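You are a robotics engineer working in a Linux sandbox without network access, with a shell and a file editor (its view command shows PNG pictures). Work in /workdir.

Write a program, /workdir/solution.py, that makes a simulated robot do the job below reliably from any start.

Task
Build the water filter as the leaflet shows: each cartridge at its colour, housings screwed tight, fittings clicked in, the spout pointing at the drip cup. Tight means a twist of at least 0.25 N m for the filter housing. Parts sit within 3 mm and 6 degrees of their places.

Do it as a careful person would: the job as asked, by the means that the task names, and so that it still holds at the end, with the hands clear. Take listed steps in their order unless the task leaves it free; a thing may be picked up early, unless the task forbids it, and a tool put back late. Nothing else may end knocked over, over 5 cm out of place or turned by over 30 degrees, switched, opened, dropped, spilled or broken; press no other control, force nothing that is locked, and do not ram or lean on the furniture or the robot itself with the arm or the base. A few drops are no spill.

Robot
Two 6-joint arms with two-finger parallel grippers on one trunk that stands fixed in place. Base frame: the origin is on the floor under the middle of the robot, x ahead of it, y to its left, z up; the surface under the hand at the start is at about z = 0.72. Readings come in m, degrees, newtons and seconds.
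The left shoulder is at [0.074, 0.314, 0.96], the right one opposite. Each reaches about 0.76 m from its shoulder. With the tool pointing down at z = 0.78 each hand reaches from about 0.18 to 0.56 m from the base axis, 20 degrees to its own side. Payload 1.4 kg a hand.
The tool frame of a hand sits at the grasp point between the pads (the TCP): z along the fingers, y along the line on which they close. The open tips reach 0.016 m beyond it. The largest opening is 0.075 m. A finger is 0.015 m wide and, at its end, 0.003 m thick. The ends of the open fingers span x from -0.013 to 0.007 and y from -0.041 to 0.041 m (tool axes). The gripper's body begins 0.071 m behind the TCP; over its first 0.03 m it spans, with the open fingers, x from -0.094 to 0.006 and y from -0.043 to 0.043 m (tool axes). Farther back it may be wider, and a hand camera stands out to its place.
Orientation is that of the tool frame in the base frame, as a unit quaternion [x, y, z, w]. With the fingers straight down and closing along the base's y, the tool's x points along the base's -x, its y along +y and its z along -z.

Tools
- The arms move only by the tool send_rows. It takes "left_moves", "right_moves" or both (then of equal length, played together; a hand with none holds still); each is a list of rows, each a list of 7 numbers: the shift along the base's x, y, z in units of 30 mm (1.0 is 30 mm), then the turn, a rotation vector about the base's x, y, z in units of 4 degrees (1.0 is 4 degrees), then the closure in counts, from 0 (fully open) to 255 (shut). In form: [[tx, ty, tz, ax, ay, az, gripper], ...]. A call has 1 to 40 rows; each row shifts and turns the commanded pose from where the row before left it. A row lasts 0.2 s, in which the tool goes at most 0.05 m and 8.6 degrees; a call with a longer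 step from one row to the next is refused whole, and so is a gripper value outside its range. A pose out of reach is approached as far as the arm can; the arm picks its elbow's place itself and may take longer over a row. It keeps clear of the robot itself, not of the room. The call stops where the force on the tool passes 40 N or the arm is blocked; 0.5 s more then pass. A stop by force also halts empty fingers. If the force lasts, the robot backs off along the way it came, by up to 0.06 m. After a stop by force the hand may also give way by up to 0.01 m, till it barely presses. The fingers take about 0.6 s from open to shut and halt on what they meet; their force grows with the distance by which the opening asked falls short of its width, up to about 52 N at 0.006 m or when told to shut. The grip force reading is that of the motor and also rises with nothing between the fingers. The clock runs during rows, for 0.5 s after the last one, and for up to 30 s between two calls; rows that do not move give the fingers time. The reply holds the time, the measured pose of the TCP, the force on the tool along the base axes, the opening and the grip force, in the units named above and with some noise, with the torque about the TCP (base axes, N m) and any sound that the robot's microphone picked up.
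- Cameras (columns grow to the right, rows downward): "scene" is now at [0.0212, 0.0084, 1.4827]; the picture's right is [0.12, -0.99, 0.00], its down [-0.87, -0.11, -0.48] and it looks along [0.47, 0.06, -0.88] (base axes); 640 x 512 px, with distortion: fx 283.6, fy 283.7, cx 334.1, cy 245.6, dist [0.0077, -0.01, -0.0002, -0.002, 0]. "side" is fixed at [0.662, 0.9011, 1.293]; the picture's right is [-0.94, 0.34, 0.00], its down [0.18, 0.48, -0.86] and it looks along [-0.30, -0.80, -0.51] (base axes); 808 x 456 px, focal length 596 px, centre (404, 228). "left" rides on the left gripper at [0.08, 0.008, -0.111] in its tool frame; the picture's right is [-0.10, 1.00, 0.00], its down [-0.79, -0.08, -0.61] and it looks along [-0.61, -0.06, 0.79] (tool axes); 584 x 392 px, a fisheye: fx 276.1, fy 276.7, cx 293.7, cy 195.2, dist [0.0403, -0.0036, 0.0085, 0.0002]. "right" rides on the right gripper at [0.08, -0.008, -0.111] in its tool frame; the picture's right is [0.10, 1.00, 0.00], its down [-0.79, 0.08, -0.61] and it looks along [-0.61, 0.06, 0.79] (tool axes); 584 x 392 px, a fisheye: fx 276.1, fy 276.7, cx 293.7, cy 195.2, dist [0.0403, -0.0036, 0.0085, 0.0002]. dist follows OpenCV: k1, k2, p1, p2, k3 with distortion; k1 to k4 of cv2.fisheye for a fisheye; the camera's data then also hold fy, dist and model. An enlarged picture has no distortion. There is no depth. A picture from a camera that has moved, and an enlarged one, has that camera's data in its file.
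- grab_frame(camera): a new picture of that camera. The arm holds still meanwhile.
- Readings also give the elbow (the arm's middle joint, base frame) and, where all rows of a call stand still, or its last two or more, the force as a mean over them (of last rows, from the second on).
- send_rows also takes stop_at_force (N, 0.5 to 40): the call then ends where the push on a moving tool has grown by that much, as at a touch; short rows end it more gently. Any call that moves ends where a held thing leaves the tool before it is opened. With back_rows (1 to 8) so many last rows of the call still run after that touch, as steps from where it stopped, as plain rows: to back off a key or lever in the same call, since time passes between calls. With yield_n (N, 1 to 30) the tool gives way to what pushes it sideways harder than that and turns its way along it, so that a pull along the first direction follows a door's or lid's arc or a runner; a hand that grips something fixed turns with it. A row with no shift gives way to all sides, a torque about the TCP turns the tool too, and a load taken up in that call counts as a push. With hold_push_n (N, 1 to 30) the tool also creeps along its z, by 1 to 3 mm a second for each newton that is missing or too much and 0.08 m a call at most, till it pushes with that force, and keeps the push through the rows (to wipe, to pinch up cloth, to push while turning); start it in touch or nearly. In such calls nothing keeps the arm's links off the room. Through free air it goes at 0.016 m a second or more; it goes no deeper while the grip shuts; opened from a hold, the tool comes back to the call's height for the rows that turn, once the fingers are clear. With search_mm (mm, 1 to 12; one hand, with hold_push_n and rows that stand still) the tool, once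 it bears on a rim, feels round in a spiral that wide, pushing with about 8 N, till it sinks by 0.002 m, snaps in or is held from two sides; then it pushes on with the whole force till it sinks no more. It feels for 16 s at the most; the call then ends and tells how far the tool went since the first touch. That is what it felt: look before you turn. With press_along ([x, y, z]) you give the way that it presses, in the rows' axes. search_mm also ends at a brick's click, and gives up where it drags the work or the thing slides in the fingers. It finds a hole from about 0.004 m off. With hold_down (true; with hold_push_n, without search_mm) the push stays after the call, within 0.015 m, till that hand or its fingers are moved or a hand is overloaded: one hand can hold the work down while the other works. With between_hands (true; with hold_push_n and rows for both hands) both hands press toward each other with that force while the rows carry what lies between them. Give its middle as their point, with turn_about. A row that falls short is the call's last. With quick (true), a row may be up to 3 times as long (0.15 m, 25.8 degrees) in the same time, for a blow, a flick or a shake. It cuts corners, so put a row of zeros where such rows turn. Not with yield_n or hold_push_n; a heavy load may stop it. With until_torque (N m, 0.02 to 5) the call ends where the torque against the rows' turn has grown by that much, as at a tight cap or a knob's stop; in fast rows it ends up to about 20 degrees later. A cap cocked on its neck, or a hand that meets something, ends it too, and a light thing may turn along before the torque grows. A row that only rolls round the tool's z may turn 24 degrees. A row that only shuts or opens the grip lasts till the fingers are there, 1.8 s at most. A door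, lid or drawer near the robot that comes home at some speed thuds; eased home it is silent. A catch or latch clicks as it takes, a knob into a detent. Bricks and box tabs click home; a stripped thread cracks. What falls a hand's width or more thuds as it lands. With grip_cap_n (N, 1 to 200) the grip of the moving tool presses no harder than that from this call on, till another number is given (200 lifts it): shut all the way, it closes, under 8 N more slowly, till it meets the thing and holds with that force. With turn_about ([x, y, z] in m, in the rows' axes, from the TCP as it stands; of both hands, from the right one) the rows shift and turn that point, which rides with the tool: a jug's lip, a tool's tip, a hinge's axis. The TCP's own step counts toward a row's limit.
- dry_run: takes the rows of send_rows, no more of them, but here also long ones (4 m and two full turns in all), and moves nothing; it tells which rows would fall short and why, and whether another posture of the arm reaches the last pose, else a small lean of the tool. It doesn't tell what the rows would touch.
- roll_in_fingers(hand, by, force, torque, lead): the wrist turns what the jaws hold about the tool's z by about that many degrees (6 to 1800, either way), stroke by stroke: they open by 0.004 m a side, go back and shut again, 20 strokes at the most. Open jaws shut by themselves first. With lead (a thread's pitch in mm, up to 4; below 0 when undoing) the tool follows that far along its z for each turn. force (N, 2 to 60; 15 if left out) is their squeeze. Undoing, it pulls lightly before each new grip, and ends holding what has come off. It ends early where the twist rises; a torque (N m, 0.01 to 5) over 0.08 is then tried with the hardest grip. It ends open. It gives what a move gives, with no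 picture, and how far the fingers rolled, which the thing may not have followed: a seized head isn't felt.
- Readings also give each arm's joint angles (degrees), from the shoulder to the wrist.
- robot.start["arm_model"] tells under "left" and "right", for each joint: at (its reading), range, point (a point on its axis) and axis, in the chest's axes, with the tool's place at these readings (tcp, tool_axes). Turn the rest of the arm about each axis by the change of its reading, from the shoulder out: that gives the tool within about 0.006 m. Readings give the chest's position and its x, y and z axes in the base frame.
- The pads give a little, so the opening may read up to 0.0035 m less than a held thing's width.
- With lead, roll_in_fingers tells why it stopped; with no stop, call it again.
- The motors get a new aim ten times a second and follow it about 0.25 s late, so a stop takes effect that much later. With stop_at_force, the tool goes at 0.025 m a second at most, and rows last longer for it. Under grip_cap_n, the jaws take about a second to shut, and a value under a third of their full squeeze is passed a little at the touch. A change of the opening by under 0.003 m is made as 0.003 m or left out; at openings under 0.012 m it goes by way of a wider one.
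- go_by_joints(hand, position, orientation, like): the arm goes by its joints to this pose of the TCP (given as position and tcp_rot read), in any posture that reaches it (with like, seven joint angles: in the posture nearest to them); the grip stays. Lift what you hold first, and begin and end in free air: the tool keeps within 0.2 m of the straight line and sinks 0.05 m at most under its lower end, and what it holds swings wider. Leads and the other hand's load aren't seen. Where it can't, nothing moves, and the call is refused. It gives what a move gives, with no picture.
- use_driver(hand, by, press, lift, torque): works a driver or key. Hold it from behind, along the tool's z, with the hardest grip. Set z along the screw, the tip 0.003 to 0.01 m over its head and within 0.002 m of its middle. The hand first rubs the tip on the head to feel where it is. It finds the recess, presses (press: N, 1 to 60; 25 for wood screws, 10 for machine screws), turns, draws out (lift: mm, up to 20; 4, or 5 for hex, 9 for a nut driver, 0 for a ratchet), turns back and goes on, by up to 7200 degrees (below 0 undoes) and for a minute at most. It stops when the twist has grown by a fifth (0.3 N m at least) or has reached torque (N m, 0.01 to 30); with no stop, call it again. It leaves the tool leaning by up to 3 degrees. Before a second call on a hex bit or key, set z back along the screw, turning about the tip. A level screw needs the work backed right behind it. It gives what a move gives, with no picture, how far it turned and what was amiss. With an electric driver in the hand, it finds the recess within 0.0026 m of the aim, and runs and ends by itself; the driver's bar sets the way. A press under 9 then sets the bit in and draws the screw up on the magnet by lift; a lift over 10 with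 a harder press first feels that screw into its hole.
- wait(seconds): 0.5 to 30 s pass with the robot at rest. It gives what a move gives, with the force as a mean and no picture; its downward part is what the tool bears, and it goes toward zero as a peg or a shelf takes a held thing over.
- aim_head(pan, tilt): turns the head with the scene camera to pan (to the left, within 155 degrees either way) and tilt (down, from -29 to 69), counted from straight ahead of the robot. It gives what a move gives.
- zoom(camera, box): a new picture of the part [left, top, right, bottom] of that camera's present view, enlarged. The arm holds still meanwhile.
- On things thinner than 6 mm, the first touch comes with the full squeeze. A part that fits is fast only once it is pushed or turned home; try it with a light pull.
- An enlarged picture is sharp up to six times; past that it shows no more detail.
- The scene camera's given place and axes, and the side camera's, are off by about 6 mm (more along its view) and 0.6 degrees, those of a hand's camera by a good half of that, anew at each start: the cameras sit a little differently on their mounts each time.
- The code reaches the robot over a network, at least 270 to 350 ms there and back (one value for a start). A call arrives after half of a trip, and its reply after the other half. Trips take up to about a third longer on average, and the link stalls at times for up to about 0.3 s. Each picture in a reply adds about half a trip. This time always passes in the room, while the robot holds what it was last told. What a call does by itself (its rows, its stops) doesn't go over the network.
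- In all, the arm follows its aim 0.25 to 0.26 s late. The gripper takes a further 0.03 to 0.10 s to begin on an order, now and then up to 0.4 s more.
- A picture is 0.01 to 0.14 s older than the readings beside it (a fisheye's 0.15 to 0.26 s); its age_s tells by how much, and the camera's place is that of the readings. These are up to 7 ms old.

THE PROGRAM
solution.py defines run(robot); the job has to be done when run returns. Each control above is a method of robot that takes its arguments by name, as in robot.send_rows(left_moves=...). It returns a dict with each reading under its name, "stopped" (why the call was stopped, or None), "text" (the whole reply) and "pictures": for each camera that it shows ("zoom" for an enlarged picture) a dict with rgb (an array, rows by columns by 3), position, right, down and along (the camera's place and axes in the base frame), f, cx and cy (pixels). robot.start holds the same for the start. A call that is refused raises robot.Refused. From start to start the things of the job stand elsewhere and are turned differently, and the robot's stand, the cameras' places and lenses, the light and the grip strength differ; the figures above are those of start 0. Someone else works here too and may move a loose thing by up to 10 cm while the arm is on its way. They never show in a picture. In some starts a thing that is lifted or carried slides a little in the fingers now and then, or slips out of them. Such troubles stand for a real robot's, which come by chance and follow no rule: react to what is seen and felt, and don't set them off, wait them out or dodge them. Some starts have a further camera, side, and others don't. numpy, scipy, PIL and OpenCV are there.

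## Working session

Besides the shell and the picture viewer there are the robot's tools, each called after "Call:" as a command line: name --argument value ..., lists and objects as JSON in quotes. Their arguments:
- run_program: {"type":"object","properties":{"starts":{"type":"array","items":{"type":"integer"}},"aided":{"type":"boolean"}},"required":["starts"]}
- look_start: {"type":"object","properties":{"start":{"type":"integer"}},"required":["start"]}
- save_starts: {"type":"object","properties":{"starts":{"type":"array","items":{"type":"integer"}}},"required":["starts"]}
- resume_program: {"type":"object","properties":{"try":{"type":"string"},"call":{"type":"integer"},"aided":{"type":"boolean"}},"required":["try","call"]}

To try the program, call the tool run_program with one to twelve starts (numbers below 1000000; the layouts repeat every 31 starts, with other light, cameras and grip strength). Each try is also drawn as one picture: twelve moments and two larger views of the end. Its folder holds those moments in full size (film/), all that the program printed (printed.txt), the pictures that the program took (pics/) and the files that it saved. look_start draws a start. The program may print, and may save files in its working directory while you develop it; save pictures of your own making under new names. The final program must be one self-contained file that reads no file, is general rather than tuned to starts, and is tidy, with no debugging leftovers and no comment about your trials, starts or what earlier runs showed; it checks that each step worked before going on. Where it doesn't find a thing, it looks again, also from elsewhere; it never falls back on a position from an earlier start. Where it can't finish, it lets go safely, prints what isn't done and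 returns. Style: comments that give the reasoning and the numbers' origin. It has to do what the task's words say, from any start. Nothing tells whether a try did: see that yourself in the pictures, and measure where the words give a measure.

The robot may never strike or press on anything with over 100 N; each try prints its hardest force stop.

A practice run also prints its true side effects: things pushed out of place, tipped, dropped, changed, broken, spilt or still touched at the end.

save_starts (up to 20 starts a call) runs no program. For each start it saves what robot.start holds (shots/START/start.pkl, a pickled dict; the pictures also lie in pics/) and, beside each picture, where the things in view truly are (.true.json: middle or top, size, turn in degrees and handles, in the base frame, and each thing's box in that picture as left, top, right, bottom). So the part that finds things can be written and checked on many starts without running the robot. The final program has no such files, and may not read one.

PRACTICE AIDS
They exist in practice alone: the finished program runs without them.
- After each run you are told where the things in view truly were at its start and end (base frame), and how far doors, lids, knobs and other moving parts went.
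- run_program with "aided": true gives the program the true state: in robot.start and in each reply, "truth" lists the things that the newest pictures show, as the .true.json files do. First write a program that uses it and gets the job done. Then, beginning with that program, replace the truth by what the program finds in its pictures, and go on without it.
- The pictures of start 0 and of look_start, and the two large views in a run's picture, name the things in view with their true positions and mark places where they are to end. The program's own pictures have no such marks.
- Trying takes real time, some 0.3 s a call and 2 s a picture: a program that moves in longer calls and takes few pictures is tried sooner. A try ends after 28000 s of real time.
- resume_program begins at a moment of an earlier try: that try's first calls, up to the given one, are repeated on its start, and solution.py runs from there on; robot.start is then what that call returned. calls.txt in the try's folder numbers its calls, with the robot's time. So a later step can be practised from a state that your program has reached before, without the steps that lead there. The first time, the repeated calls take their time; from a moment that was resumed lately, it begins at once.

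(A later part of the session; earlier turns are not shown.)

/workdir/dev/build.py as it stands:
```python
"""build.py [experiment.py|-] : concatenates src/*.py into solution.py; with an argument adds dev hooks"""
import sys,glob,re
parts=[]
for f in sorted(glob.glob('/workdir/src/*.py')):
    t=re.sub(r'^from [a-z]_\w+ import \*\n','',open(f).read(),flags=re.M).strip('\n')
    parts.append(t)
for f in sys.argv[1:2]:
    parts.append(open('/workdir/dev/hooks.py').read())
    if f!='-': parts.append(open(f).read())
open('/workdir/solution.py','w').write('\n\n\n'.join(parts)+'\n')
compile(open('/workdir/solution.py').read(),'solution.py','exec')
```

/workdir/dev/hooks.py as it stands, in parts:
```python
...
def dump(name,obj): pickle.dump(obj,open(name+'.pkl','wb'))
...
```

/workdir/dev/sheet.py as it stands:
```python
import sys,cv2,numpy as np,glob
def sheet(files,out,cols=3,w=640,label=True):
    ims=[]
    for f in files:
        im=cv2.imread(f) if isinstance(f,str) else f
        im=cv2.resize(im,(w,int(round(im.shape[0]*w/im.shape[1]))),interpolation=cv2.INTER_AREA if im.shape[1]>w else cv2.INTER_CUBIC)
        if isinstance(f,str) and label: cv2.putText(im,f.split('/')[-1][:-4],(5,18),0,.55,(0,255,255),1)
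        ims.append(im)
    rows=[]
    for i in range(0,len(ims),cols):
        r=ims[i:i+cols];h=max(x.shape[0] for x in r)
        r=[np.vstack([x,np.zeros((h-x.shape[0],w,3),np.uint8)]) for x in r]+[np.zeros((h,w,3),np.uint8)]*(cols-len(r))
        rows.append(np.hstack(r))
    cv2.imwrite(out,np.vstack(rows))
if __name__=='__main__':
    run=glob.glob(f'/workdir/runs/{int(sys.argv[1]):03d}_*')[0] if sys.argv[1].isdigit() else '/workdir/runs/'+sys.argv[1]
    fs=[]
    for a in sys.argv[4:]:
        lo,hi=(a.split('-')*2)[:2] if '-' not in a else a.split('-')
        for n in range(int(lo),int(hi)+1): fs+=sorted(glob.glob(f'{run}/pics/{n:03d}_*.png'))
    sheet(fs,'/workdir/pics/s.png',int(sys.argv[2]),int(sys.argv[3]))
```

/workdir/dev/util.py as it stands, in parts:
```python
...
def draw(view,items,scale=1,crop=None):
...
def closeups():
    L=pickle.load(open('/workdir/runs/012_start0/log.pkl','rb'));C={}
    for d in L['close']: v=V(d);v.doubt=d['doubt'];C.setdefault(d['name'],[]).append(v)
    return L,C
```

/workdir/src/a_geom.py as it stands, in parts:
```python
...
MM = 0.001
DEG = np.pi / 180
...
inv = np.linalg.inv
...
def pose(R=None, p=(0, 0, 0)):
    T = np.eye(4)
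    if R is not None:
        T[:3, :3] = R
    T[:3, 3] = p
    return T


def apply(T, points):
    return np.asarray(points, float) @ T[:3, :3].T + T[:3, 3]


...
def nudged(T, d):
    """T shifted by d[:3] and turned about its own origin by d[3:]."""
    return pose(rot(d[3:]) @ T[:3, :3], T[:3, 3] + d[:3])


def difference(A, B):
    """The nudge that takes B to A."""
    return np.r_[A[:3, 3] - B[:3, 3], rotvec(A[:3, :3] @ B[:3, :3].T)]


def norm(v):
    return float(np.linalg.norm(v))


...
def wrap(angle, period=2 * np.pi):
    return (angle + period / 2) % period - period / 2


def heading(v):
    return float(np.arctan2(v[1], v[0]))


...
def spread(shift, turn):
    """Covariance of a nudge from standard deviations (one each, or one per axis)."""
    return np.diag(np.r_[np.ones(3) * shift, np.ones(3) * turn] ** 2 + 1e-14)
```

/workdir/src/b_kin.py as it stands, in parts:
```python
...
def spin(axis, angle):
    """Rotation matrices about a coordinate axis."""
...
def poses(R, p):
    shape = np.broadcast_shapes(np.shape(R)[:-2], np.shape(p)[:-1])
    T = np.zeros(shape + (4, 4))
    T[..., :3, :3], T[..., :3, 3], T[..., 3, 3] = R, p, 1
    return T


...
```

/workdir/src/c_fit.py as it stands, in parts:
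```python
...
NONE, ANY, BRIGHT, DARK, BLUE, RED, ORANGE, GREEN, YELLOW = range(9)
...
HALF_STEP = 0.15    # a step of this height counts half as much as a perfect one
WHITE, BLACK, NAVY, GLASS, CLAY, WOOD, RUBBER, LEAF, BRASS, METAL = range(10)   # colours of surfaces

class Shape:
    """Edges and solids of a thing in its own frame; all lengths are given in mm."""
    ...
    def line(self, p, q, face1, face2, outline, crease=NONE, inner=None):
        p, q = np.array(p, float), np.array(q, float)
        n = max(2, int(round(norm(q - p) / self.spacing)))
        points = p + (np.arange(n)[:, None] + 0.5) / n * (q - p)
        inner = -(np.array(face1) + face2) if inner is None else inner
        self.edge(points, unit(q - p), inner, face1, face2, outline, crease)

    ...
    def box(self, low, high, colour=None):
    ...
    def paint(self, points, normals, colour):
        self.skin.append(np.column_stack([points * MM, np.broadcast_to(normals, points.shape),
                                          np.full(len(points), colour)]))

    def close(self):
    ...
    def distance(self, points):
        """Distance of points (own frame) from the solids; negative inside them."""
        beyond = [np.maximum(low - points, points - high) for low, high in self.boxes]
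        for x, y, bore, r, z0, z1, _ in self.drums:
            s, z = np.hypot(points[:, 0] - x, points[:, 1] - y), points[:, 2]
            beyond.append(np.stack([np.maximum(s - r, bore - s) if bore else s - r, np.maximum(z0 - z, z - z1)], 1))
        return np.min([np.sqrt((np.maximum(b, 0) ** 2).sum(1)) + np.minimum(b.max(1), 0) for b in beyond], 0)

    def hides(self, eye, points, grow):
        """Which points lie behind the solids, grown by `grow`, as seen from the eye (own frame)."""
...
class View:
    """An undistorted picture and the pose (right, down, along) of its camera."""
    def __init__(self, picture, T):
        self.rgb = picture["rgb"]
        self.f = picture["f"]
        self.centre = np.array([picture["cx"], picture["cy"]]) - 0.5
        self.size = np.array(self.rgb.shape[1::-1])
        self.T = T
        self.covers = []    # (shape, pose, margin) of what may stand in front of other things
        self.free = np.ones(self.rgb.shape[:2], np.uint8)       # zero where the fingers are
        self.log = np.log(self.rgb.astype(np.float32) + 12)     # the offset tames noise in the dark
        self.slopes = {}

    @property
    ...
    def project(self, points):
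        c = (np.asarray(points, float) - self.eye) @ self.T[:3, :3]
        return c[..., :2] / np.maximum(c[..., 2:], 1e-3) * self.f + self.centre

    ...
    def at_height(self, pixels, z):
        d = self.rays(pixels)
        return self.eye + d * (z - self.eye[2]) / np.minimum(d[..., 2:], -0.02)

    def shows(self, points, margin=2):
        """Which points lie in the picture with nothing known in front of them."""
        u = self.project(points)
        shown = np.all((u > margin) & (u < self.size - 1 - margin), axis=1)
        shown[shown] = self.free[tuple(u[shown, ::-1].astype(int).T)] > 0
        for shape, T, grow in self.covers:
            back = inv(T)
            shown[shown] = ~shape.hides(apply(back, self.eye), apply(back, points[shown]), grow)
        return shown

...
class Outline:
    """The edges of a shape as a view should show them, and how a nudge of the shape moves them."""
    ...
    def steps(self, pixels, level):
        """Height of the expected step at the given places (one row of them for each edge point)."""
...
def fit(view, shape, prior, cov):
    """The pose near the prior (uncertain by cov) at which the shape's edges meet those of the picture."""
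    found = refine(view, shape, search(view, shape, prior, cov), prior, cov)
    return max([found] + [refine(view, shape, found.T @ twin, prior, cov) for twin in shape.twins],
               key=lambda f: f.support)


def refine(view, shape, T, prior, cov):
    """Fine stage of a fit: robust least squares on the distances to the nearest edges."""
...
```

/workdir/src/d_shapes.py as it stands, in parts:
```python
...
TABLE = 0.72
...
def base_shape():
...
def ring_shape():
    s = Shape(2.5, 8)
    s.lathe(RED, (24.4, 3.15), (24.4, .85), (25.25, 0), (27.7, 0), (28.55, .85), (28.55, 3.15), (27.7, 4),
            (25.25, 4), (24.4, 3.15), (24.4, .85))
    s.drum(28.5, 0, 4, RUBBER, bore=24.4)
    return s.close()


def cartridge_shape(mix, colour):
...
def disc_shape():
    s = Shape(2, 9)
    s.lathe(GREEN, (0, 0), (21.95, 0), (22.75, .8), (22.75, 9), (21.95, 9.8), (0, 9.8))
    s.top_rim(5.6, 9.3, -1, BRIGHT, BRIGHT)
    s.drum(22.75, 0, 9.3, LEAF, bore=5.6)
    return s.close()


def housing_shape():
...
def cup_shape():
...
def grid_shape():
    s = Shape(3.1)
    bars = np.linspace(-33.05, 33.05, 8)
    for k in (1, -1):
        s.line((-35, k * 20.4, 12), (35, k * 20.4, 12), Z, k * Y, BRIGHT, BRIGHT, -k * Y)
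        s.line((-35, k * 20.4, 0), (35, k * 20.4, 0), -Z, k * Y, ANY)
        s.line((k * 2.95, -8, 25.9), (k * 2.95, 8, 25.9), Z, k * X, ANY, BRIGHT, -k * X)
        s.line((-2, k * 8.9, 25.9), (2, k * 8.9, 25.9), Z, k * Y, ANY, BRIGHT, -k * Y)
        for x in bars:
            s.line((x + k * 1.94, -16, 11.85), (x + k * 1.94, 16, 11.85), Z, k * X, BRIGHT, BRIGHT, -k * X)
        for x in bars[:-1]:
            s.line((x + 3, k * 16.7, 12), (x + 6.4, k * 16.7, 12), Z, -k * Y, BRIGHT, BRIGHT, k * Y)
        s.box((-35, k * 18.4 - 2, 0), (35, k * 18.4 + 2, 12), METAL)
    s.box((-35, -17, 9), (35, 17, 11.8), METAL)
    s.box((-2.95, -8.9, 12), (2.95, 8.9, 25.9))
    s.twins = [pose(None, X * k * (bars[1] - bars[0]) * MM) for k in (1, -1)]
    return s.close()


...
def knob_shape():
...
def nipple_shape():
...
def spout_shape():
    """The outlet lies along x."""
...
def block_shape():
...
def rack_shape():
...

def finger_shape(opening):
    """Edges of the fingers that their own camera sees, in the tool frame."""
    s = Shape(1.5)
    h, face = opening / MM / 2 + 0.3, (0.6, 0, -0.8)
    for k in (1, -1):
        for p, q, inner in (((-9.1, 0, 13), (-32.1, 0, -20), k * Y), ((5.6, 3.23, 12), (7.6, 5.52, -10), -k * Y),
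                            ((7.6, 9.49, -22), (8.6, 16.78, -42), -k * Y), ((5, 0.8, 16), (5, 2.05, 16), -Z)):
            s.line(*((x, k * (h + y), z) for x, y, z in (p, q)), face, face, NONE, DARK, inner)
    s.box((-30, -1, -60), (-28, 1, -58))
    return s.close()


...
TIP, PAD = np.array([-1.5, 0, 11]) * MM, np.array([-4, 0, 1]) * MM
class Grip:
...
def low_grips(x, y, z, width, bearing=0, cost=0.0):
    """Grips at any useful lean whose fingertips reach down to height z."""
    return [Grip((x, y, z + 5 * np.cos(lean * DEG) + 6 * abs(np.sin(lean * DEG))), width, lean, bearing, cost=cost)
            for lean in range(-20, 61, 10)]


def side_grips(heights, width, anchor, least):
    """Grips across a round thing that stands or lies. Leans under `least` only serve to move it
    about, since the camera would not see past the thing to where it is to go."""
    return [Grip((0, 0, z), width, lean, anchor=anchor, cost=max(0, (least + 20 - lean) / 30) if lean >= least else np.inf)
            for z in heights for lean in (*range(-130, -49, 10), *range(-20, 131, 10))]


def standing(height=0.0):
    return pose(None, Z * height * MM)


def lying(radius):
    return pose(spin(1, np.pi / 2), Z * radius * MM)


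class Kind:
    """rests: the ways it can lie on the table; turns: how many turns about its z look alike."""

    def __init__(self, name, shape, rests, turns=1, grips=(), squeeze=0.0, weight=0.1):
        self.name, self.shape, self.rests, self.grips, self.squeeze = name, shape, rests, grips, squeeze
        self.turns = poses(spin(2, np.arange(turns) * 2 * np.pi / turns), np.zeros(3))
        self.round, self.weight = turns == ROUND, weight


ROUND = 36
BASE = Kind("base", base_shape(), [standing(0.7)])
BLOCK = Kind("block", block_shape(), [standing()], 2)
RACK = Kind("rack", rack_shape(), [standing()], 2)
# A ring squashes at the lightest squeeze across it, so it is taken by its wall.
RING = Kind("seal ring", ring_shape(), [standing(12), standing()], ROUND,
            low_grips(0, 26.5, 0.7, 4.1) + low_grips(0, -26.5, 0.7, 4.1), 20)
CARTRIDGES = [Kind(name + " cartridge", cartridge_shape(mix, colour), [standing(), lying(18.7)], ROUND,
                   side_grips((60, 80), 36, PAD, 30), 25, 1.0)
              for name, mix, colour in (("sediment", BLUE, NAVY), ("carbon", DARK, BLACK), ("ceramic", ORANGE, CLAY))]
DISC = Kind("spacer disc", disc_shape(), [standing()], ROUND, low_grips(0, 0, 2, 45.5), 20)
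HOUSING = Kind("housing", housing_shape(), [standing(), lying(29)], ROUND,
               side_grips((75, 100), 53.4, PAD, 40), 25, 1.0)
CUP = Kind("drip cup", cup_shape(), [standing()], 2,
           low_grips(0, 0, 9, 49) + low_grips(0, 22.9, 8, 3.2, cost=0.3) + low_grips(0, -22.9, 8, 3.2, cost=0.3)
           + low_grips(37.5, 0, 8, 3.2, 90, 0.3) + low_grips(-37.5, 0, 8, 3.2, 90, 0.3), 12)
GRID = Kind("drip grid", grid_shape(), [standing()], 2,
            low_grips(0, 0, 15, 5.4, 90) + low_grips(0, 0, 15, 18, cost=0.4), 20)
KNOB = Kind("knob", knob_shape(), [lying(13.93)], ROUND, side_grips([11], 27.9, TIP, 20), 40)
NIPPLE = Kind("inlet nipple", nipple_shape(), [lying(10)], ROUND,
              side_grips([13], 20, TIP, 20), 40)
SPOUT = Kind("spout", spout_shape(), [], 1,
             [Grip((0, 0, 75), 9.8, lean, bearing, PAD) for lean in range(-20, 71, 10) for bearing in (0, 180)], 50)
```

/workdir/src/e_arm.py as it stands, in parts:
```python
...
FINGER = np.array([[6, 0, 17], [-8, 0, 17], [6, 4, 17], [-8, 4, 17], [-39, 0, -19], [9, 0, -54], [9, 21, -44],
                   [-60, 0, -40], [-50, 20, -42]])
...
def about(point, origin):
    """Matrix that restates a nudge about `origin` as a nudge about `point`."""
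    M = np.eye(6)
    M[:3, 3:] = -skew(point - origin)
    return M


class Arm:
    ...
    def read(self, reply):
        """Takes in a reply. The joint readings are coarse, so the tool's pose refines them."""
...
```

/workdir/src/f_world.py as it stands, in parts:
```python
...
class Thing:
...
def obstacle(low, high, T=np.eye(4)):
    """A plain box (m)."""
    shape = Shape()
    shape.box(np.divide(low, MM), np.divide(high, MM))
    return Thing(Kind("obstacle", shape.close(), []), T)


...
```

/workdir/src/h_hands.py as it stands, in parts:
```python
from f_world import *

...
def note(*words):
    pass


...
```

View /workdir/pics/s.png

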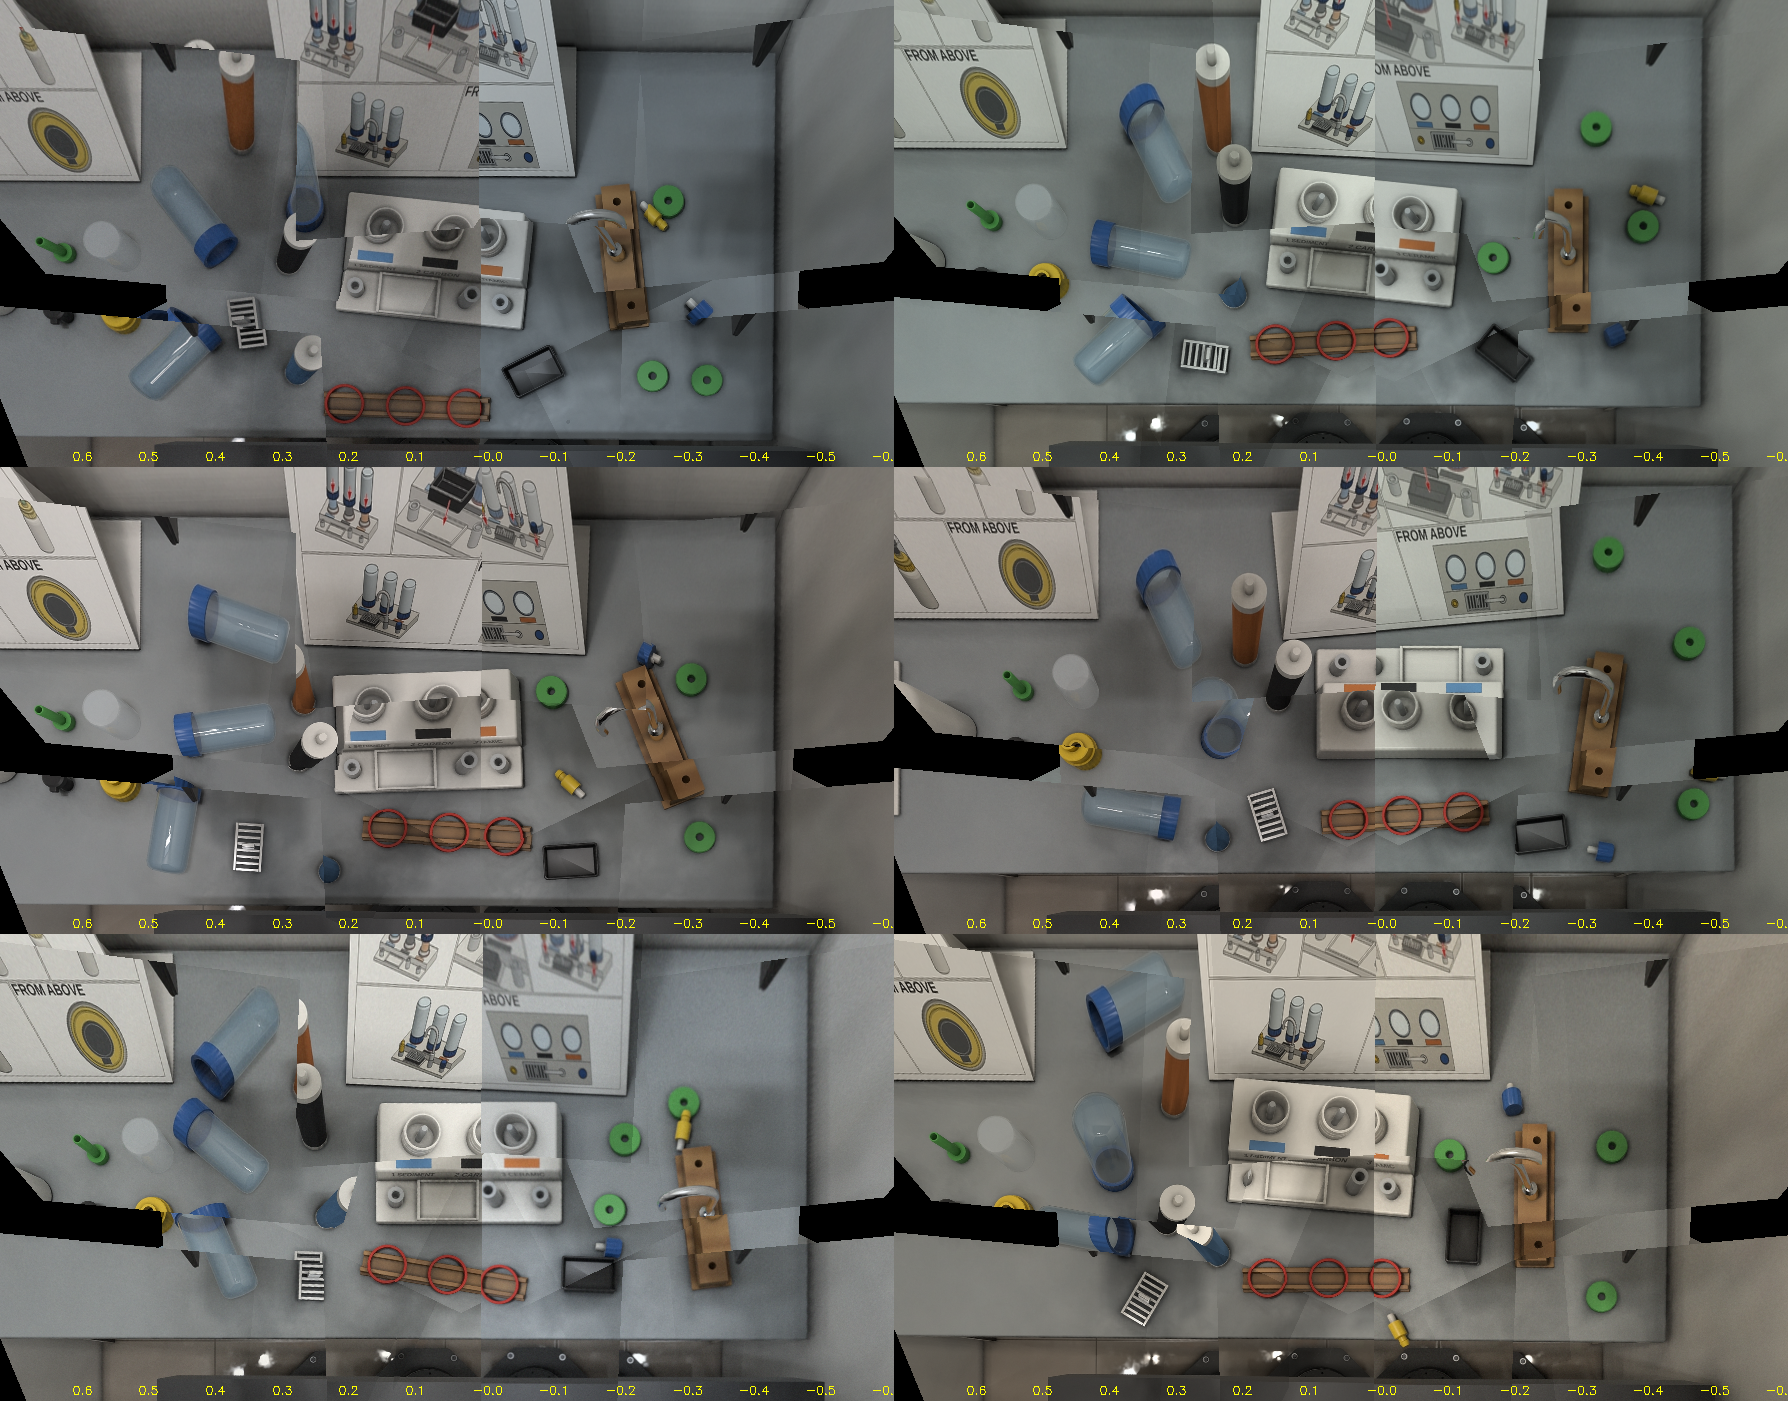

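```bash
cd /workdir; python3 - <<'E'
p='src/c_fit.py';t=open(p).read()
t=t.replace("WHITE, BLACK, NAVY, GLASS, CLAY, WOOD, RUBBER, LEAF, BRASS, METAL = range(10)   # colours of surfaces",
"WHITE, BLACK, NAVY, GLASS, CLAY, RUBBER, LEAF, BRASS, BARS, METAL = range(10)   # colours of surfaces")
open(p,'w').write(t)
p='src/d_shapes.py';t=open(p).read()
t=t.replace("WOOD","CLAY")
t=t.replace("s.box((-35, -17, 9), (35, 17, 11.8), METAL)","s.box((-35, -17, 9), (35, 17, 11.8), BARS)")
t=t.replace('''def finger_shape(''','''def leaflet_shape():
    """The board stands along z and faces -x; its stand is behind it."""
    s = Shape(8, 40)
    for p, q, out in (((-211, 1), (211, 1), -Z), ((-211, 302), (211, 302), Z),
                      ((-211, 1), (-211, 302), -Y), ((211, 1), (211, 302), Y)):
        s.line((0, *p), (0, *q), -X, -X, NONE, BRIGHT, -out)
    s.paint(np.array([[0, y, z] for y in range(-200, 201, 40) for z in (5, 105, 295)]), -X, WHITE)
    s.box((0, -211, 0), (60, 211, 302))
    return s.close()


def table_shape():
    """Its origin is the front corner by the side wall; the gaps at the walls look dark."""
    s = Shape(8)
    for p, q, inner in (((0, 0), (580, 0), Y), ((0, 0), (0, 1000), X), ((580, 0), (580, 1000), -X)):
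        s.line((*p, 0), (*q, 0), Z, Z, NONE, BRIGHT, inner)
    s.box((0, 0, -30), (580, 2000, 0))
    return s.close()


def finger_shape(''')
a=t.index("class Kind:")
t=t[:a]+'''class Kind:
    """colour: that by which it is spotted; rests: the ways it can lie on the table; turns: how many
    turns about its z look alike; squeeze and weight in N."""

    def __init__(self, name, shape, colour=None, rests=(), turns=1, grips=(), squeeze=0.0, weight=0.1):
        self.name, self.shape, self.colour, self.rests = name, shape, colour, rests
        self.grips, self.squeeze, self.weight = grips, squeeze, weight
        self.turns = poses(spin(2, np.arange(turns) * 2 * np.pi / turns), np.zeros(3))
        self.round = turns == ROUND


ROUND = 36
TABLE_TOP = Kind("table", table_shape())
LEAFLET = Kind("leaflet", leaflet_shape(), rests=[pose(spin(1, 28 * DEG))])
BASE = Kind("base", base_shape(), NAVY, [standing(0.7)])
BLOCK = Kind("block", block_shape(), CLAY, [standing()], 2)
RACK = Kind("rack", rack_shape(), CLAY, [standing()], 2)
# A ring squashes at the lightest squeeze across it, so it is taken by its wall.
RING = Kind("seal ring", ring_shape(), RUBBER, [standing(), standing(12)], ROUND,
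            low_grips(0, 26.5, 0.7, 4.1) + low_grips(0, -26.5, 0.7, 4.1), 20)
CARTRIDGES = [Kind(name + " cartridge", cartridge_shape(mix, colour), colour, [standing(), lying(18.7)], ROUND,
                   side_grips((60, 80), 36, PAD, 30), 25, 1.0)
              for name, mix, colour in (("sediment", BLUE, NAVY), ("carbon", DARK, BLACK), ("ceramic", ORANGE, CLAY))]
DISC = Kind("spacer disc", disc_shape(), LEAF, [standing()], ROUND, low_grips(0, 0, 2, 45.5), 20)
HOUSING = Kind("housing", housing_shape(), NAVY, [standing(), lying(28.65)], ROUND,
               side_grips((75, 100), 53.4, PAD, 40), 25, 1.0)
CUP = Kind("drip cup", cup_shape(), BLACK, [standing()], 2,
           low_grips(0, 0, 9, 49) + low_grips(0, 22.9, 8, 3.2, cost=0.3) + low_grips(0, -22.9, 8, 3.2, cost=0.3)
           + low_grips(37.5, 0, 8, 3.2, 90, 0.3) + low_grips(-37.5, 0, 8, 3.2, 90, 0.3), 12)
GRID = Kind("drip grid", grid_shape(), BARS, [standing()], 2,
            low_grips(0, 0, 15, 5.9, 90) + low_grips(0, 0, 15, 17.8, cost=0.4), 20)
KNOB = Kind("knob", knob_shape(), NAVY, [lying(13.93)], ROUND, side_grips([11], 27.9, TIP, 20), 40)
NIPPLE = Kind("inlet nipple", nipple_shape(), BRASS, [lying(10)], ROUND, side_grips([13], 20, TIP, 20), 40)
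SPOUT = Kind("spout", spout_shape(), None, [], 1,
             [Grip((0, 0, 75), 9.8, lean, bearing, PAD) for lean in range(-20, 71, 10) for bearing in (0, 180)], 50)
'''
open(p,'w').write(t)
p='src/f_world.py';t=open(p).read()
t=t.replace('Kind("obstacle", shape.close(), [])','Kind("obstacle", shape.close())')
open(p,'w').write(t)
E
cat > src/g_find.py <<'E'
from f_world import *

# ----------------------------------------------------------------------------------------------
# Finding things in pictures: patches of colour suggest poses, and edges confirm them
# ----------------------------------------------------------------------------------------------
# Hue (the angle of log R/G and log B/G, taken against the table's grey) and its tolerance.
HUES = {NAVY: (136, 35), CLAY: (-45, 20), RUBBER: (-5, 18), LEAF: (-132, 30), BRASS: (-80, 14)}
FOUND = 0.5     # the score from which a thing counts as found


def colour_masks(view):
    """For each colour, the pixels that may have it."""
    if not view.masks:
        log = cv2.GaussianBlur(view.log, (0, 0), 1)
        pixels = np.mgrid[4:view.size[0]:8, 4:view.size[1]:8].reshape(2, -1).T
        x, y, _ = view.at_height(pixels, TABLE).T
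        on_table = (x > 0.2) & (x < 0.6) & (y > -0.45) & (y < 0.6) & (view.free[pixels[:, 1], pixels[:, 0]] > 0)
        log = log - np.median(log[tuple(pixels[on_table | (on_table.sum() < 200), ::-1].T)], 0)
        red, blue, light = log[..., 0] - log[..., 1], log[..., 2] - log[..., 1], log.mean(2)
        hue, vivid = np.arctan2(blue, red), np.hypot(red, blue) > 0.22
        masks = {colour: vivid & (np.abs(wrap(hue - centre * DEG)) < tolerance * DEG)
                 for colour, (centre, tolerance) in HUES.items()}
        stripes = np.abs(light - cv2.GaussianBlur(light, (0, 0), 3))
        masks.update({WHITE: ~vivid & (light > 0), BLACK: ~vivid & (light < -0.5), GLASS: blue - red > 0.06,
                      BARS: cv2.blur(np.minimum(stripes, 0.15) * ~vivid, (21, 21)) > 0.05})
        view.masks = {colour: mask & (view.free > 0) for colour, mask in masks.items()}
    return view.masks


def colour_match(view, shape, T):
    """The share of a shape's visible skin that has its colour in the picture, over all its colours."""
    skin, eye = shape.skin, apply(inv(T), view.eye)
    skin = skin[((eye - skin[:, :3]) * skin[:, 3:6]).sum(1) > 0]
    skin = skin[~shape.hides(eye, skin[:, :3], -MM)]
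    points = apply(T, skin[:, :3])
    shown = view.shows(points)
    u, v = view.project(points[shown]).round().astype(int).T
    colours = skin[shown, 6]
    shares = [mask[v, u][colours == c].mean() for c, mask in colour_masks(view).items() if np.any(colours == c)]
    return float(np.mean(shares)) if shares else 1.0


def likeness(view, shape, T, level=2):
    """A quick measure of how well a pose suits a picture, forgiving a few pixels."""
    outline = Outline(view, shape, T, most=80)
    if outline.count < max(8, 0.3 * outline.possible):
        return 0.0
    step = outline.steps(outline.pixels[:, None], level)
    return float((step / (step + 2 * HALF_STEP)).mean()) + 0.5 * colour_match(view, shape, T)


def headings(kind, rest):
    """Turns about the vertical that look different, so close that no edge moves more than 10 mm."""
    upright = abs(rest[2, 2]) > 0.99
    if upright and kind.round:
        return np.zeros(1)
    period = 2 * np.pi / (len(kind.turns) if upright else 1)
    reach = np.ptp(apply(rest, kind.shape.corners)[:, :2], axis=0).max() * 0.7
    return np.linspace(0, period, max(12, int(period * reach / 0.010)), endpoint=False)


def guesses(view, kind):
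    """For each patch of a kind's colour and each of its rests, the poses that would explain it."""
    mask = colour_masks(view)[kind.colour].astype(np.uint8)
    mask = cv2.morphologyEx(mask, cv2.MORPH_CLOSE, np.ones((5, 5), np.uint8))
    skin = kind.shape.skin[kind.shape.skin[:, 6] == kind.colour]
    for contour in cv2.findContours(mask, cv2.RETR_EXTERNAL, cv2.CHAIN_APPROX_SIMPLE)[0]:
        patch = cv2.moments(cv2.convexHull(contour))
        if patch["m00"] < 100:
            continue
        centre = np.array([patch["m10"], patch["m01"]]) / patch["m00"]
        for rest in kind.rests:
            middle = apply(rest, skin[:, :3]).mean(0)
            place = view.at_height(centre, TABLE + middle[2])
            if not (0.12 < place[0] < 0.8 and -0.56 < place[1] < 0.62 and view.shows(place[None])[0]):
                continue
            group = []
            for R in spin(2, headings(kind, rest)):
                T = pose(R, place - R @ middle) @ rest
                area = cv2.contourArea(cv2.convexHull(view.project(apply(T, skin[:, :3])).astype(np.float32)))
                if 0.5 * area < patch["m00"] < 4 * area:
                    group.append(T)
            yield group


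def about_centre(shape, T, shift, turn):
    """Covariance of a pose whose shape may have shifted, and turned about its middle."""
    M = about(T[:3, 3], apply(T, shape.centre))
    return M @ spread(np.multiply(shift, MM), np.multiply(turn, DEG)) @ M.T


def confirm(views, shape, T):
    """Fits a pose in every view that shows enough of it. Returns a score and the mean pose. Unknown
    things may stand in the way, so only the better views count."""
    cov, results = about_centre(shape, T, [3, 3, 1.5], [2, 2, 3]), []
    for view in views:
        if view.shows(apply(T, shape.corners), -view.size[0] // 4).any():
            found = refine(view, shape, T, T, cov)
            if found.share > 0.35 and found.count >= 15:
                results.append((found.support * colour_match(view, shape, found.T) ** 0.5, found))
    results = sorted(results, key=lambda result: -result[0])[:max(2, int(0.6 * len(results)))]
    if not results:
        return 0.0, T
    weights = [score ** 4 * inv(found.cov + cov / 9) + 1e-6 * np.eye(6) for score, found in results]
    nudge = np.linalg.solve(sum(weights), sum(w @ difference(found.T, T) for w, (_, found) in zip(weights, results)))
    return np.mean([score for score, _ in results]) - 0.1 / len(results) ** 2, nudged(T, nudge)


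def best_of(view, shape, group, doubt=0.0):
    """The best fit that starts from the likeliest poses of a group."""
    group = sorted(group, key=lambda T: -likeness(view, shape, T))[:2]
    return max((fit(view, shape, T, about_centre(shape, T, [5, 5, 1], [1, 1, 8]) + doubt) for T in group),
               key=lambda found: found.support)


def cover(views, things):
    for view in views:
        view.covers = [(t.shape, t.T, 1.5 * MM) for t in things]


def find(views, kind, known, count=1):
    """Up to `count` things of a kind that the views show besides the known ones."""
    cover(views, known)
    finds = []

    def taken(T, things):
        points = apply(T, kind.shape.skin[::3, :3])
        return any(norm(t.centre - apply(T, kind.shape.centre)) < 15 * MM
                   or np.mean(t.shape.distance(apply(inv(t.T), points)) < -3 * MM) > 0.15 for t in things)

    for view in views:
        for group in guesses(view, kind):
            sure = [thing for score, thing in finds if score > 0.8]
            if group and len(sure) < count and not any(taken(T, sure) for T in group[::4]):
                found = best_of(view, kind.shape, group)
                if found.support > 0.45 and not taken(found.T, known + sure):
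                    score, T = confirm(views, kind.shape, found.T)
                    finds.append((score, Thing(kind, T)))
    things = []
    for score, thing in sorted(finds, key=lambda f: -f[0]):
        note("find", kind.name, score, thing.centre, thing.T[:3, 2])
        if score > FOUND and len(things) < count and not taken(thing.T, things):
            things.append(thing)
    return things


def find_among(views, kind, known, group):
    """The thing at the one of some rough poses that suits the views best; None if none does."""
    cover(views, known)
    scores = np.array([[likeness(view, kind.shape, T, 2) for view in views] for T in group])
    finds = []
    for k in np.argsort(-scores.sum(1))[:3]:
        for j in np.argsort(-scores[k])[:2]:
            finds.append(confirm(views, kind.shape, best_of(views[j], kind.shape, [group[k]]).T))
    score, T = max(finds, key=lambda f: f[0])
    note("among", kind.name, score, T[:3, 3], heading(T[:3, 0]) / DEG)
    return Thing(kind, T) if score > FOUND else None
E
python3 - <<'E'
p='/workdir/src/c_fit.py';t=open(p).read()
t=t.replace("        self.slopes = {}\n","        self.slopes, self.masks = {}, {}\n")
t=t.replace("""        shown[shown] = self.free[tuple(u[shown, ::-1].astype(int).T)] > 0
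""","""        shown[shown] = self.free[tuple(np.clip(u[shown], 0, self.size - 1)[:, ::-1].astype(int).T)] > 0
""")
open(p,'w').write(t)
p='/workdir/src/h_hands.py';t=open(p).read();t=t.replace("from f_world import","from g_find import");open(p,'w').write(t)
E
python3 dev/build.py -
cat > dev/det.py <<'E'
import sys;sys.path[:0]=['/workdir/dev']
from off import *
import off,time
def load(s):
    L=pickle.load(open(f'/workdir/runs/012_start{s}/log.pkl','rb'));V=[]
    for d in L['views']:
        v=View(d['pic'],d['T']);V.append(v)
        for k in (1,-1):
            px=v.project(apply(d['tcp'],(FINGER*[1,k,1]+Y*k*37.5)*MM));cv2.fillConvexPoly(v.free,cv2.convexHull(px.astype(np.int32)),0)
        v.free=cv2.erode(v.free,np.ones((21,21),np.uint8))
    return L,V
def overlay(V,things,path,sel=None,px=360,cols=5):
    ims=[]
    for v in V if sel is None else [V[i] for i in sel]:
        im=v.rgb[...,::-1].copy()
        for t in things:
            cover([v],[u for u in things if u is not t and u.kind is not TABLE_TOP]);o=Outline(v,t.shape,t.T,most=150)
            for u in o.pixels: cv2.circle(im,tuple(u.round().astype(int).tolist()),2,(0,255,255),-1)
        ims.append(cv2.resize(im,(px,px),interpolation=cv2.INTER_AREA))
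    while len(ims)%cols: ims.append(ims[0]*0)
    cv2.imwrite(path,np.vstack([np.hstack(ims[i:i+cols]) for i in range(0,len(ims),cols)]))
def detect(L,V):
    known=[Thing(BASE,L['base']@BASE.rests[0])];t0=time.time();tt={}
    for kind,n in [(k,1) for k in CARTRIDGES[::-1]]+[(HOUSING,3),(BLOCK,1),(RING,3),(RACK,1),(CUP,1),(DISC,3),(GRID,1),(KNOB,1),(NIPPLE,1)]:
        f=find(V,kind,known,n);known+=f;tt[kind.name[:4]]=round(time.time()-t0,1);t0=time.time()
        if len(f)<n: print('MISSING',kind.name,n-len(f))
    return known,tt
if __name__=='__main__':
    if len(sys.argv)>2: off.note=lambda *a:None
    for s in sys.argv[1:]:
        L,V=load(s);known,tt=detect(L,V);err=[]
        for t in L['truth']:
            d=[apply(k.T,k.shape.centre)-t['centre'] for k in known if k.kind.name in t['name']]
            err.append(round(min(map(norm,d))/MM) if d else None)
        print(s,err,round(sum(tt.values())),tt if len(sys.argv)==2 else '')
        pickle.dump([(k.kind.name,k.T) for k in known],open(f'/tmp/det{s}.pkl','wb'))
E
python3 dev/det.py 1
```

```text
find ceramic cartridge 0.8485016653923696 [0.61 0.36 0.78] [-0.02 -0.    1.  ]
find carbon cartridge 0.851942260967647 [0.43 0.29 0.78] [-0.01 -0.01  1.  ]
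find sediment cartridge 0.7704591031921267 [0.26 0.28 0.78] [-0.   -0.01  1.  ]
find sediment cartridge 0.7704591031921267 [0.26 0.28 0.78] [-0.   -0.01  1.  ]
find sediment cartridge 0.7655402573056597 [0.26 0.28 0.78] [-0.   -0.01  1.  ]
find sediment cartridge 0.31258408733513554 [0.33 0.44 0.74] [0.54 0.84 0.02]
find sediment cartridge 0.312353637571669 [0.27 0.32 0.74] [ 0.12  0.99 -0.01]
find sediment cartridge 0.2709420579718692 [0.27 0.31 0.74] [0.11 0.99 0.01]
find housing 0.679164251694634 [0.28 0.46 0.75] [-0.7   0.71  0.  ]
find housing 0.6709539591944932 [0.5  0.26 0.78] [-0.01 -0.    1.  ]
find housing 0.6604540940376431 [0.5  0.26 0.78] [0. 0. 1.]
find housing 0.6598856538975082 [0.5  0.26 0.78] [0. 0. 1.]
find housing 0.6549867855435749 [0.5  0.26 0.78] [0. 0. 1.]
find housing 0.626349368646121 [0.48 0.43 0.75] [0.79 0.62 0.  ]
find housing 0.6183559302180478 [0.48 0.43 0.75] [0.79 0.62 0.  ]
find housing 0.6183559302180478 [0.48 0.43 0.75] [0.79 0.62 0.  ]
find housing 0.6170712663883126 [0.48 0.43 0.75] [0.79 0.62 0.  ]
find housing 0.5700200590775067 [0.28 0.45 0.75] [-0.71  0.71 -0.03]
find housing 0.35692389000832114 [0.4  0.36 0.75] [-0.79 -0.61  0.  ]
find block 0.9569815994203008 [ 0.43 -0.21  0.73] [0. 0. 1.]
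find block 0.7576252574615623 [ 0.41 -0.21  0.73] [0.02 0.   1.  ]
find block 0.7383995921941643 [ 0.41 -0.21  0.73] [0. 0. 1.]
find block 0.7278025446037919 [ 0.41 -0.21  0.73] [-0.01  0.    1.  ]
find block 0.6846009982156162 [ 0.38 -0.22  0.73] [-0.01 -0.    1.  ]
find seal ring 0.9888888888888889 [0.21 0.02 0.73] [-0. -0.  1.]
find seal ring 0.9888888888888889 [0.21 0.11 0.73] [-0.01 -0.    1.  ]
find seal ring 0.9676470588235294 [0.21 0.2  0.73] [0. 0. 1.]
MISSING rack 1
find drip cup 0.9372513605528312 [ 0.26 -0.08  0.73] [-0.02 -0.03  1.  ]
find spacer disc 0.975 [ 0.25 -0.34  0.72] [ 0.02 -0.01  1.  ]
find spacer disc 0.9749269005847953 [ 0.26 -0.26  0.72] [-0.01 -0.03  1.  ]
find spacer disc 0.8068344273381772 [ 0.51 -0.28  0.72] [ 0.01 -0.01  1.  ]
find drip grid 0.9122804200823543 [0.33 0.34 0.73] [0.   0.01 1.  ]
find knob 0.8455248101484082 [ 0.35 -0.32  0.73] [-0.7  -0.71 -0.06]
find inlet nipple 0.9355985058125383 [ 0.49 -0.26  0.73] [-0.68 -0.73  0.01]
find inlet nipple 0.48143848678018675 [0.34 0.53 0.73] [-0.39  0.92  0.02]
1 [0, 4, 3, 4, 5, 2, 4, 5, 4, 5, 3, 1, 6, 3, 1, 4] 12 {'cera': 1.0, 'carb': 0.9, 'sedi': 2.6, 'hous': 3.0, 'bloc': 1.4, 'seal': 0.3, 'rack': 0.1, 'drip': 1.6, 'spac': 0.3, 'knob': 0.2, 'inle': 0.5}
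```

```bash
cd /workdir; (python3 dev/det.py 0 2 3 9 11 12 > /tmp/o1 &  python3 dev/det.py 13 15 16 19 23 1 > /tmp/o2; wait); cat /tmp/o1 /tmp/o2
cat > /tmp/a.py <<'E'
import sys;sys.path[:0]=['/workdir/dev']
from off import *
import util
L,C=util.closeups()
ims=[];T=pose(spin(2,-81*DEG),[.326,.071,TABLE])
for v in C['rack']:
    f=fit(v,RACK.shape,T,spread(np.array([2,2,1])*MM,np.array([.3,.3,2])*DEG));print(f.support,f.count,f.T[:3,3])
    ims.append(util.draw(v,[(RACK.shape,f.T)]))
cv2.imwrite('pics/s.png',np.hstack(ims))
E
python3 /tmp/a.py
```

```text
MISSING rack 1
0 [0, 5, 1, 3, 4, 2, 3, 7, 3, 5, 2, 3, 3, 2, 3, 3] 13 
MISSING rack 1
2 [0, 6, 1, 5, 3, 2, 3, 4, 3, 3, 2, 2, 2, 4, 3, 6] 9 
MISSING rack 1
3 [0, 5, 3, 6, 5, 1, 4, 5, 1, 5, 4, 2, 3, 3, 2, 5] 8 
MISSING rack 1
9 [0, 4, 4, 2, 3, 3, 3, 5, 3, 5, 4, 3, 4, 3, 4, 5] 10 
MISSING housing 1
MISSING rack 1
11 [0, 4, 1, 4, 4, 2, 3, 4, 3, 3, 4, 2, 147, 2, 3, 4] 9 
MISSING rack 1
12 [0, 5, 2, 2, 2, 1, 4, 3, 1, 2, 2, 2, 2, 3, 2, 4] 10 
MISSING housing 1
MISSING rack 1
13 [0, 4, 2, 4, 5, 2, 4, 5, 3, 3, 3, 2, 131, 2, 7, 4] 9 
MISSING rack 1
15 [0, 5, 2, 5, 4, 2, 5, 4, 3, 3, 2, 3, 2, 3, 5, 4] 9 
MISSING rack 1
16 [0, 5, 1, 3, 4, 1, 4, 3, 4, 3, 1, 2, 4, 2, 1, 6] 11 
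MISSING rack 1
19 [0, 5, 1, 4, 4, 0, 3, 6, 2, 3, 5, 2, 3, 2, 5, 6] 10 
MISSING rack 1
23 [0, 4, 1, 3, 4, 2, 4, 4, 2, 3, 3, 3, 3, 3, 4, 5] 9 
MISSING rack 1
1 [0, 4, 3, 4, 5, 2, 4, 5, 4, 5, 3, 1, 6, 3, 1, 4] 12 
0.7310606060606061 264 [0.327 0.07  0.721]
0.7668161434977578 223 [0.327 0.07  0.72 ]
0.7400881057268722 227 [0.327 0.072 0.72 ]
```

View /workdir/pics/s.png

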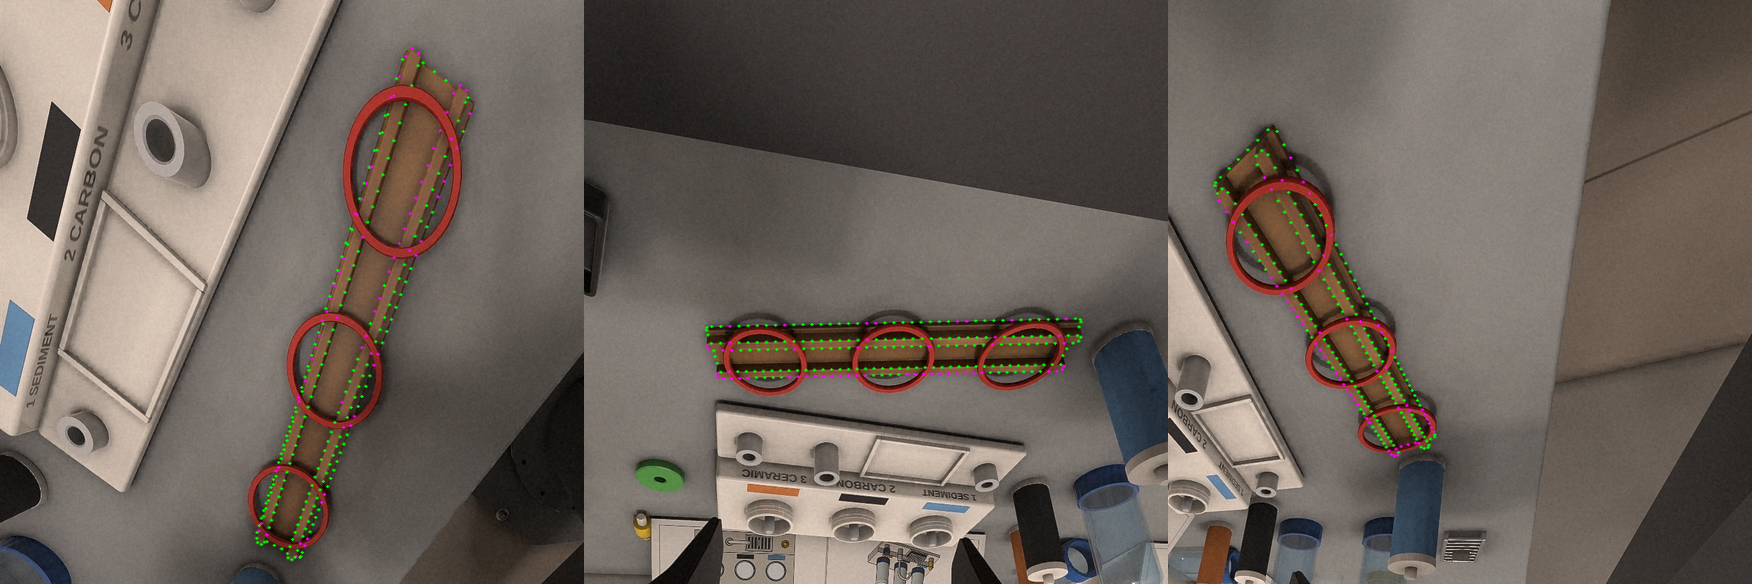

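```bash
cd /workdir; python3 dev/det.py 11 | grep -i hous | cut -c1-100; python3 dev/det.py 13 | grep -i hous | cut -c1-100;  python3 - <<'E'
import pickle
for s in (11,13): print([(t['centre'],t['yaw']) for t in pickle.load(open(f'/workdir/runs/012_start{s}/log.pkl','rb'))['truth'] if 'hous' in t['name']])
E
```

```text
find housing 0.6267904146604403 [0.63 0.36 0.75] [ 0.76 -0.65 -0.  ]
find housing 0.6267904146604403 [0.63 0.36 0.75] [ 0.76 -0.65 -0.  ]
find housing 0.624591165274348 [0.63 0.36 0.75] [ 0.76 -0.65 -0.  ]
find housing 0.6171381397604109 [0.63 0.36 0.75] [ 0.76 -0.65 -0.  ]
find housing 0.5491785996419467 [0.48 0.38 0.75] [-0.64 -0.77 -0.03]
find housing 0.5471982608681762 [0.48 0.38 0.75] [-0.64 -0.77 -0.03]
find housing 0.5418072949727831 [0.48 0.38 0.75] [-0.64 -0.77 -0.03]
find housing 0.47702334913359123 [0.34 0.38 0.75] [-0.93 -0.37 -0.05]
find housing 0.4747278445272063 [0.33 0.38 0.75] [-0.93 -0.37 -0.05]
MISSING housing 1
11 [0, 4, 1, 4, 4, 2, 3, 4, 3, 3, 4, 2, 147, 2, 3, 4] 10 {'cera': 2.8, 'carb': 1.2, 'sedi': 0.3, 'ho
find housing 0.5818910468867683 [0.4  0.34 0.75] [ 0.83  0.55 -0.  ]
find housing 0.571248639632772 [0.4  0.34 0.75] [ 0.83  0.55 -0.01]
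find housing 0.5627068406024291 [0.4  0.34 0.75] [ 0.83  0.55 -0.  ]
find housing 0.5533128041276575 [0.53 0.34 0.74] [-0.88  0.48 -0.05]
find housing 0.5344328309220151 [0.53 0.34 0.75] [-0.88  0.48 -0.05]
find housing 0.5306105905397287 [0.53 0.34 0.75] [-0.88  0.48 -0.05]
find housing 0.5263798836646681 [0.53 0.34 0.75] [-0.88  0.48 -0.05]
find housing 0.10021237425932375 [0.27 0.22 0.75] [-1.    0.05  0.02]
MISSING housing 1
13 [0, 4, 2, 4, 5, 2, 4, 5, 3, 3, 3, 2, 131, 2, 7, 4] 9 {'cera': 1.0, 'carb': 1.1, 'sedi': 1.7, 'hou
[([0.334, 0.381, 0.748], -158.0), ([0.479, 0.38, 0.748], -130.0), ([0.628, 0.362, 0.748], -40.0)]
[([0.27, 0.309, 0.748], 163.0), ([0.397, 0.339, 0.748], 33.0), ([0.529, 0.342, 0.748], 152.0)]
```

```bash
cd /workdir; cat > /tmp/a.py <<'E'
import sys;sys.path[:0]=['/workdir/dev']
from det import *
import util
ims=[]
for s in (11,13):
    L,V=load(s)
    for t in [t for t in L['truth'] if 'hous' in t['name']][:2]:
        R=spin(2,t['yaw']*DEG)@spin(1,np.pi/2);T=pose(R,np.array(t['centre'])-R@[0,0,.065]);n=0
        for v in V:
            f=fit(v,HOUSING.shape,T,about_centre(HOUSING.shape,T,[3,3,2],[1,1,2]))
            if f.share>.6 and n<4:
                n+=1;im=cv2.resize(util.draw(v,[(HOUSING.shape,f.T)],2,1.2),(440,440));cv2.putText(im,'%.2f %.2f'%(f.support,colour_match(v,HOUSING.shape,f.T)),(5,20),0,.7,(0,255,255),2);ims.append(im)
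while len(ims)%4: ims.append(ims[0]*0)
cv2.imwrite('pics/s.png',np.vstack([np.hstack(ims[i:i+4]) for i in range(0,min(12,len(ims)),4)]))
E
python3 /tmp/a.py
```

```text
(no output)
```

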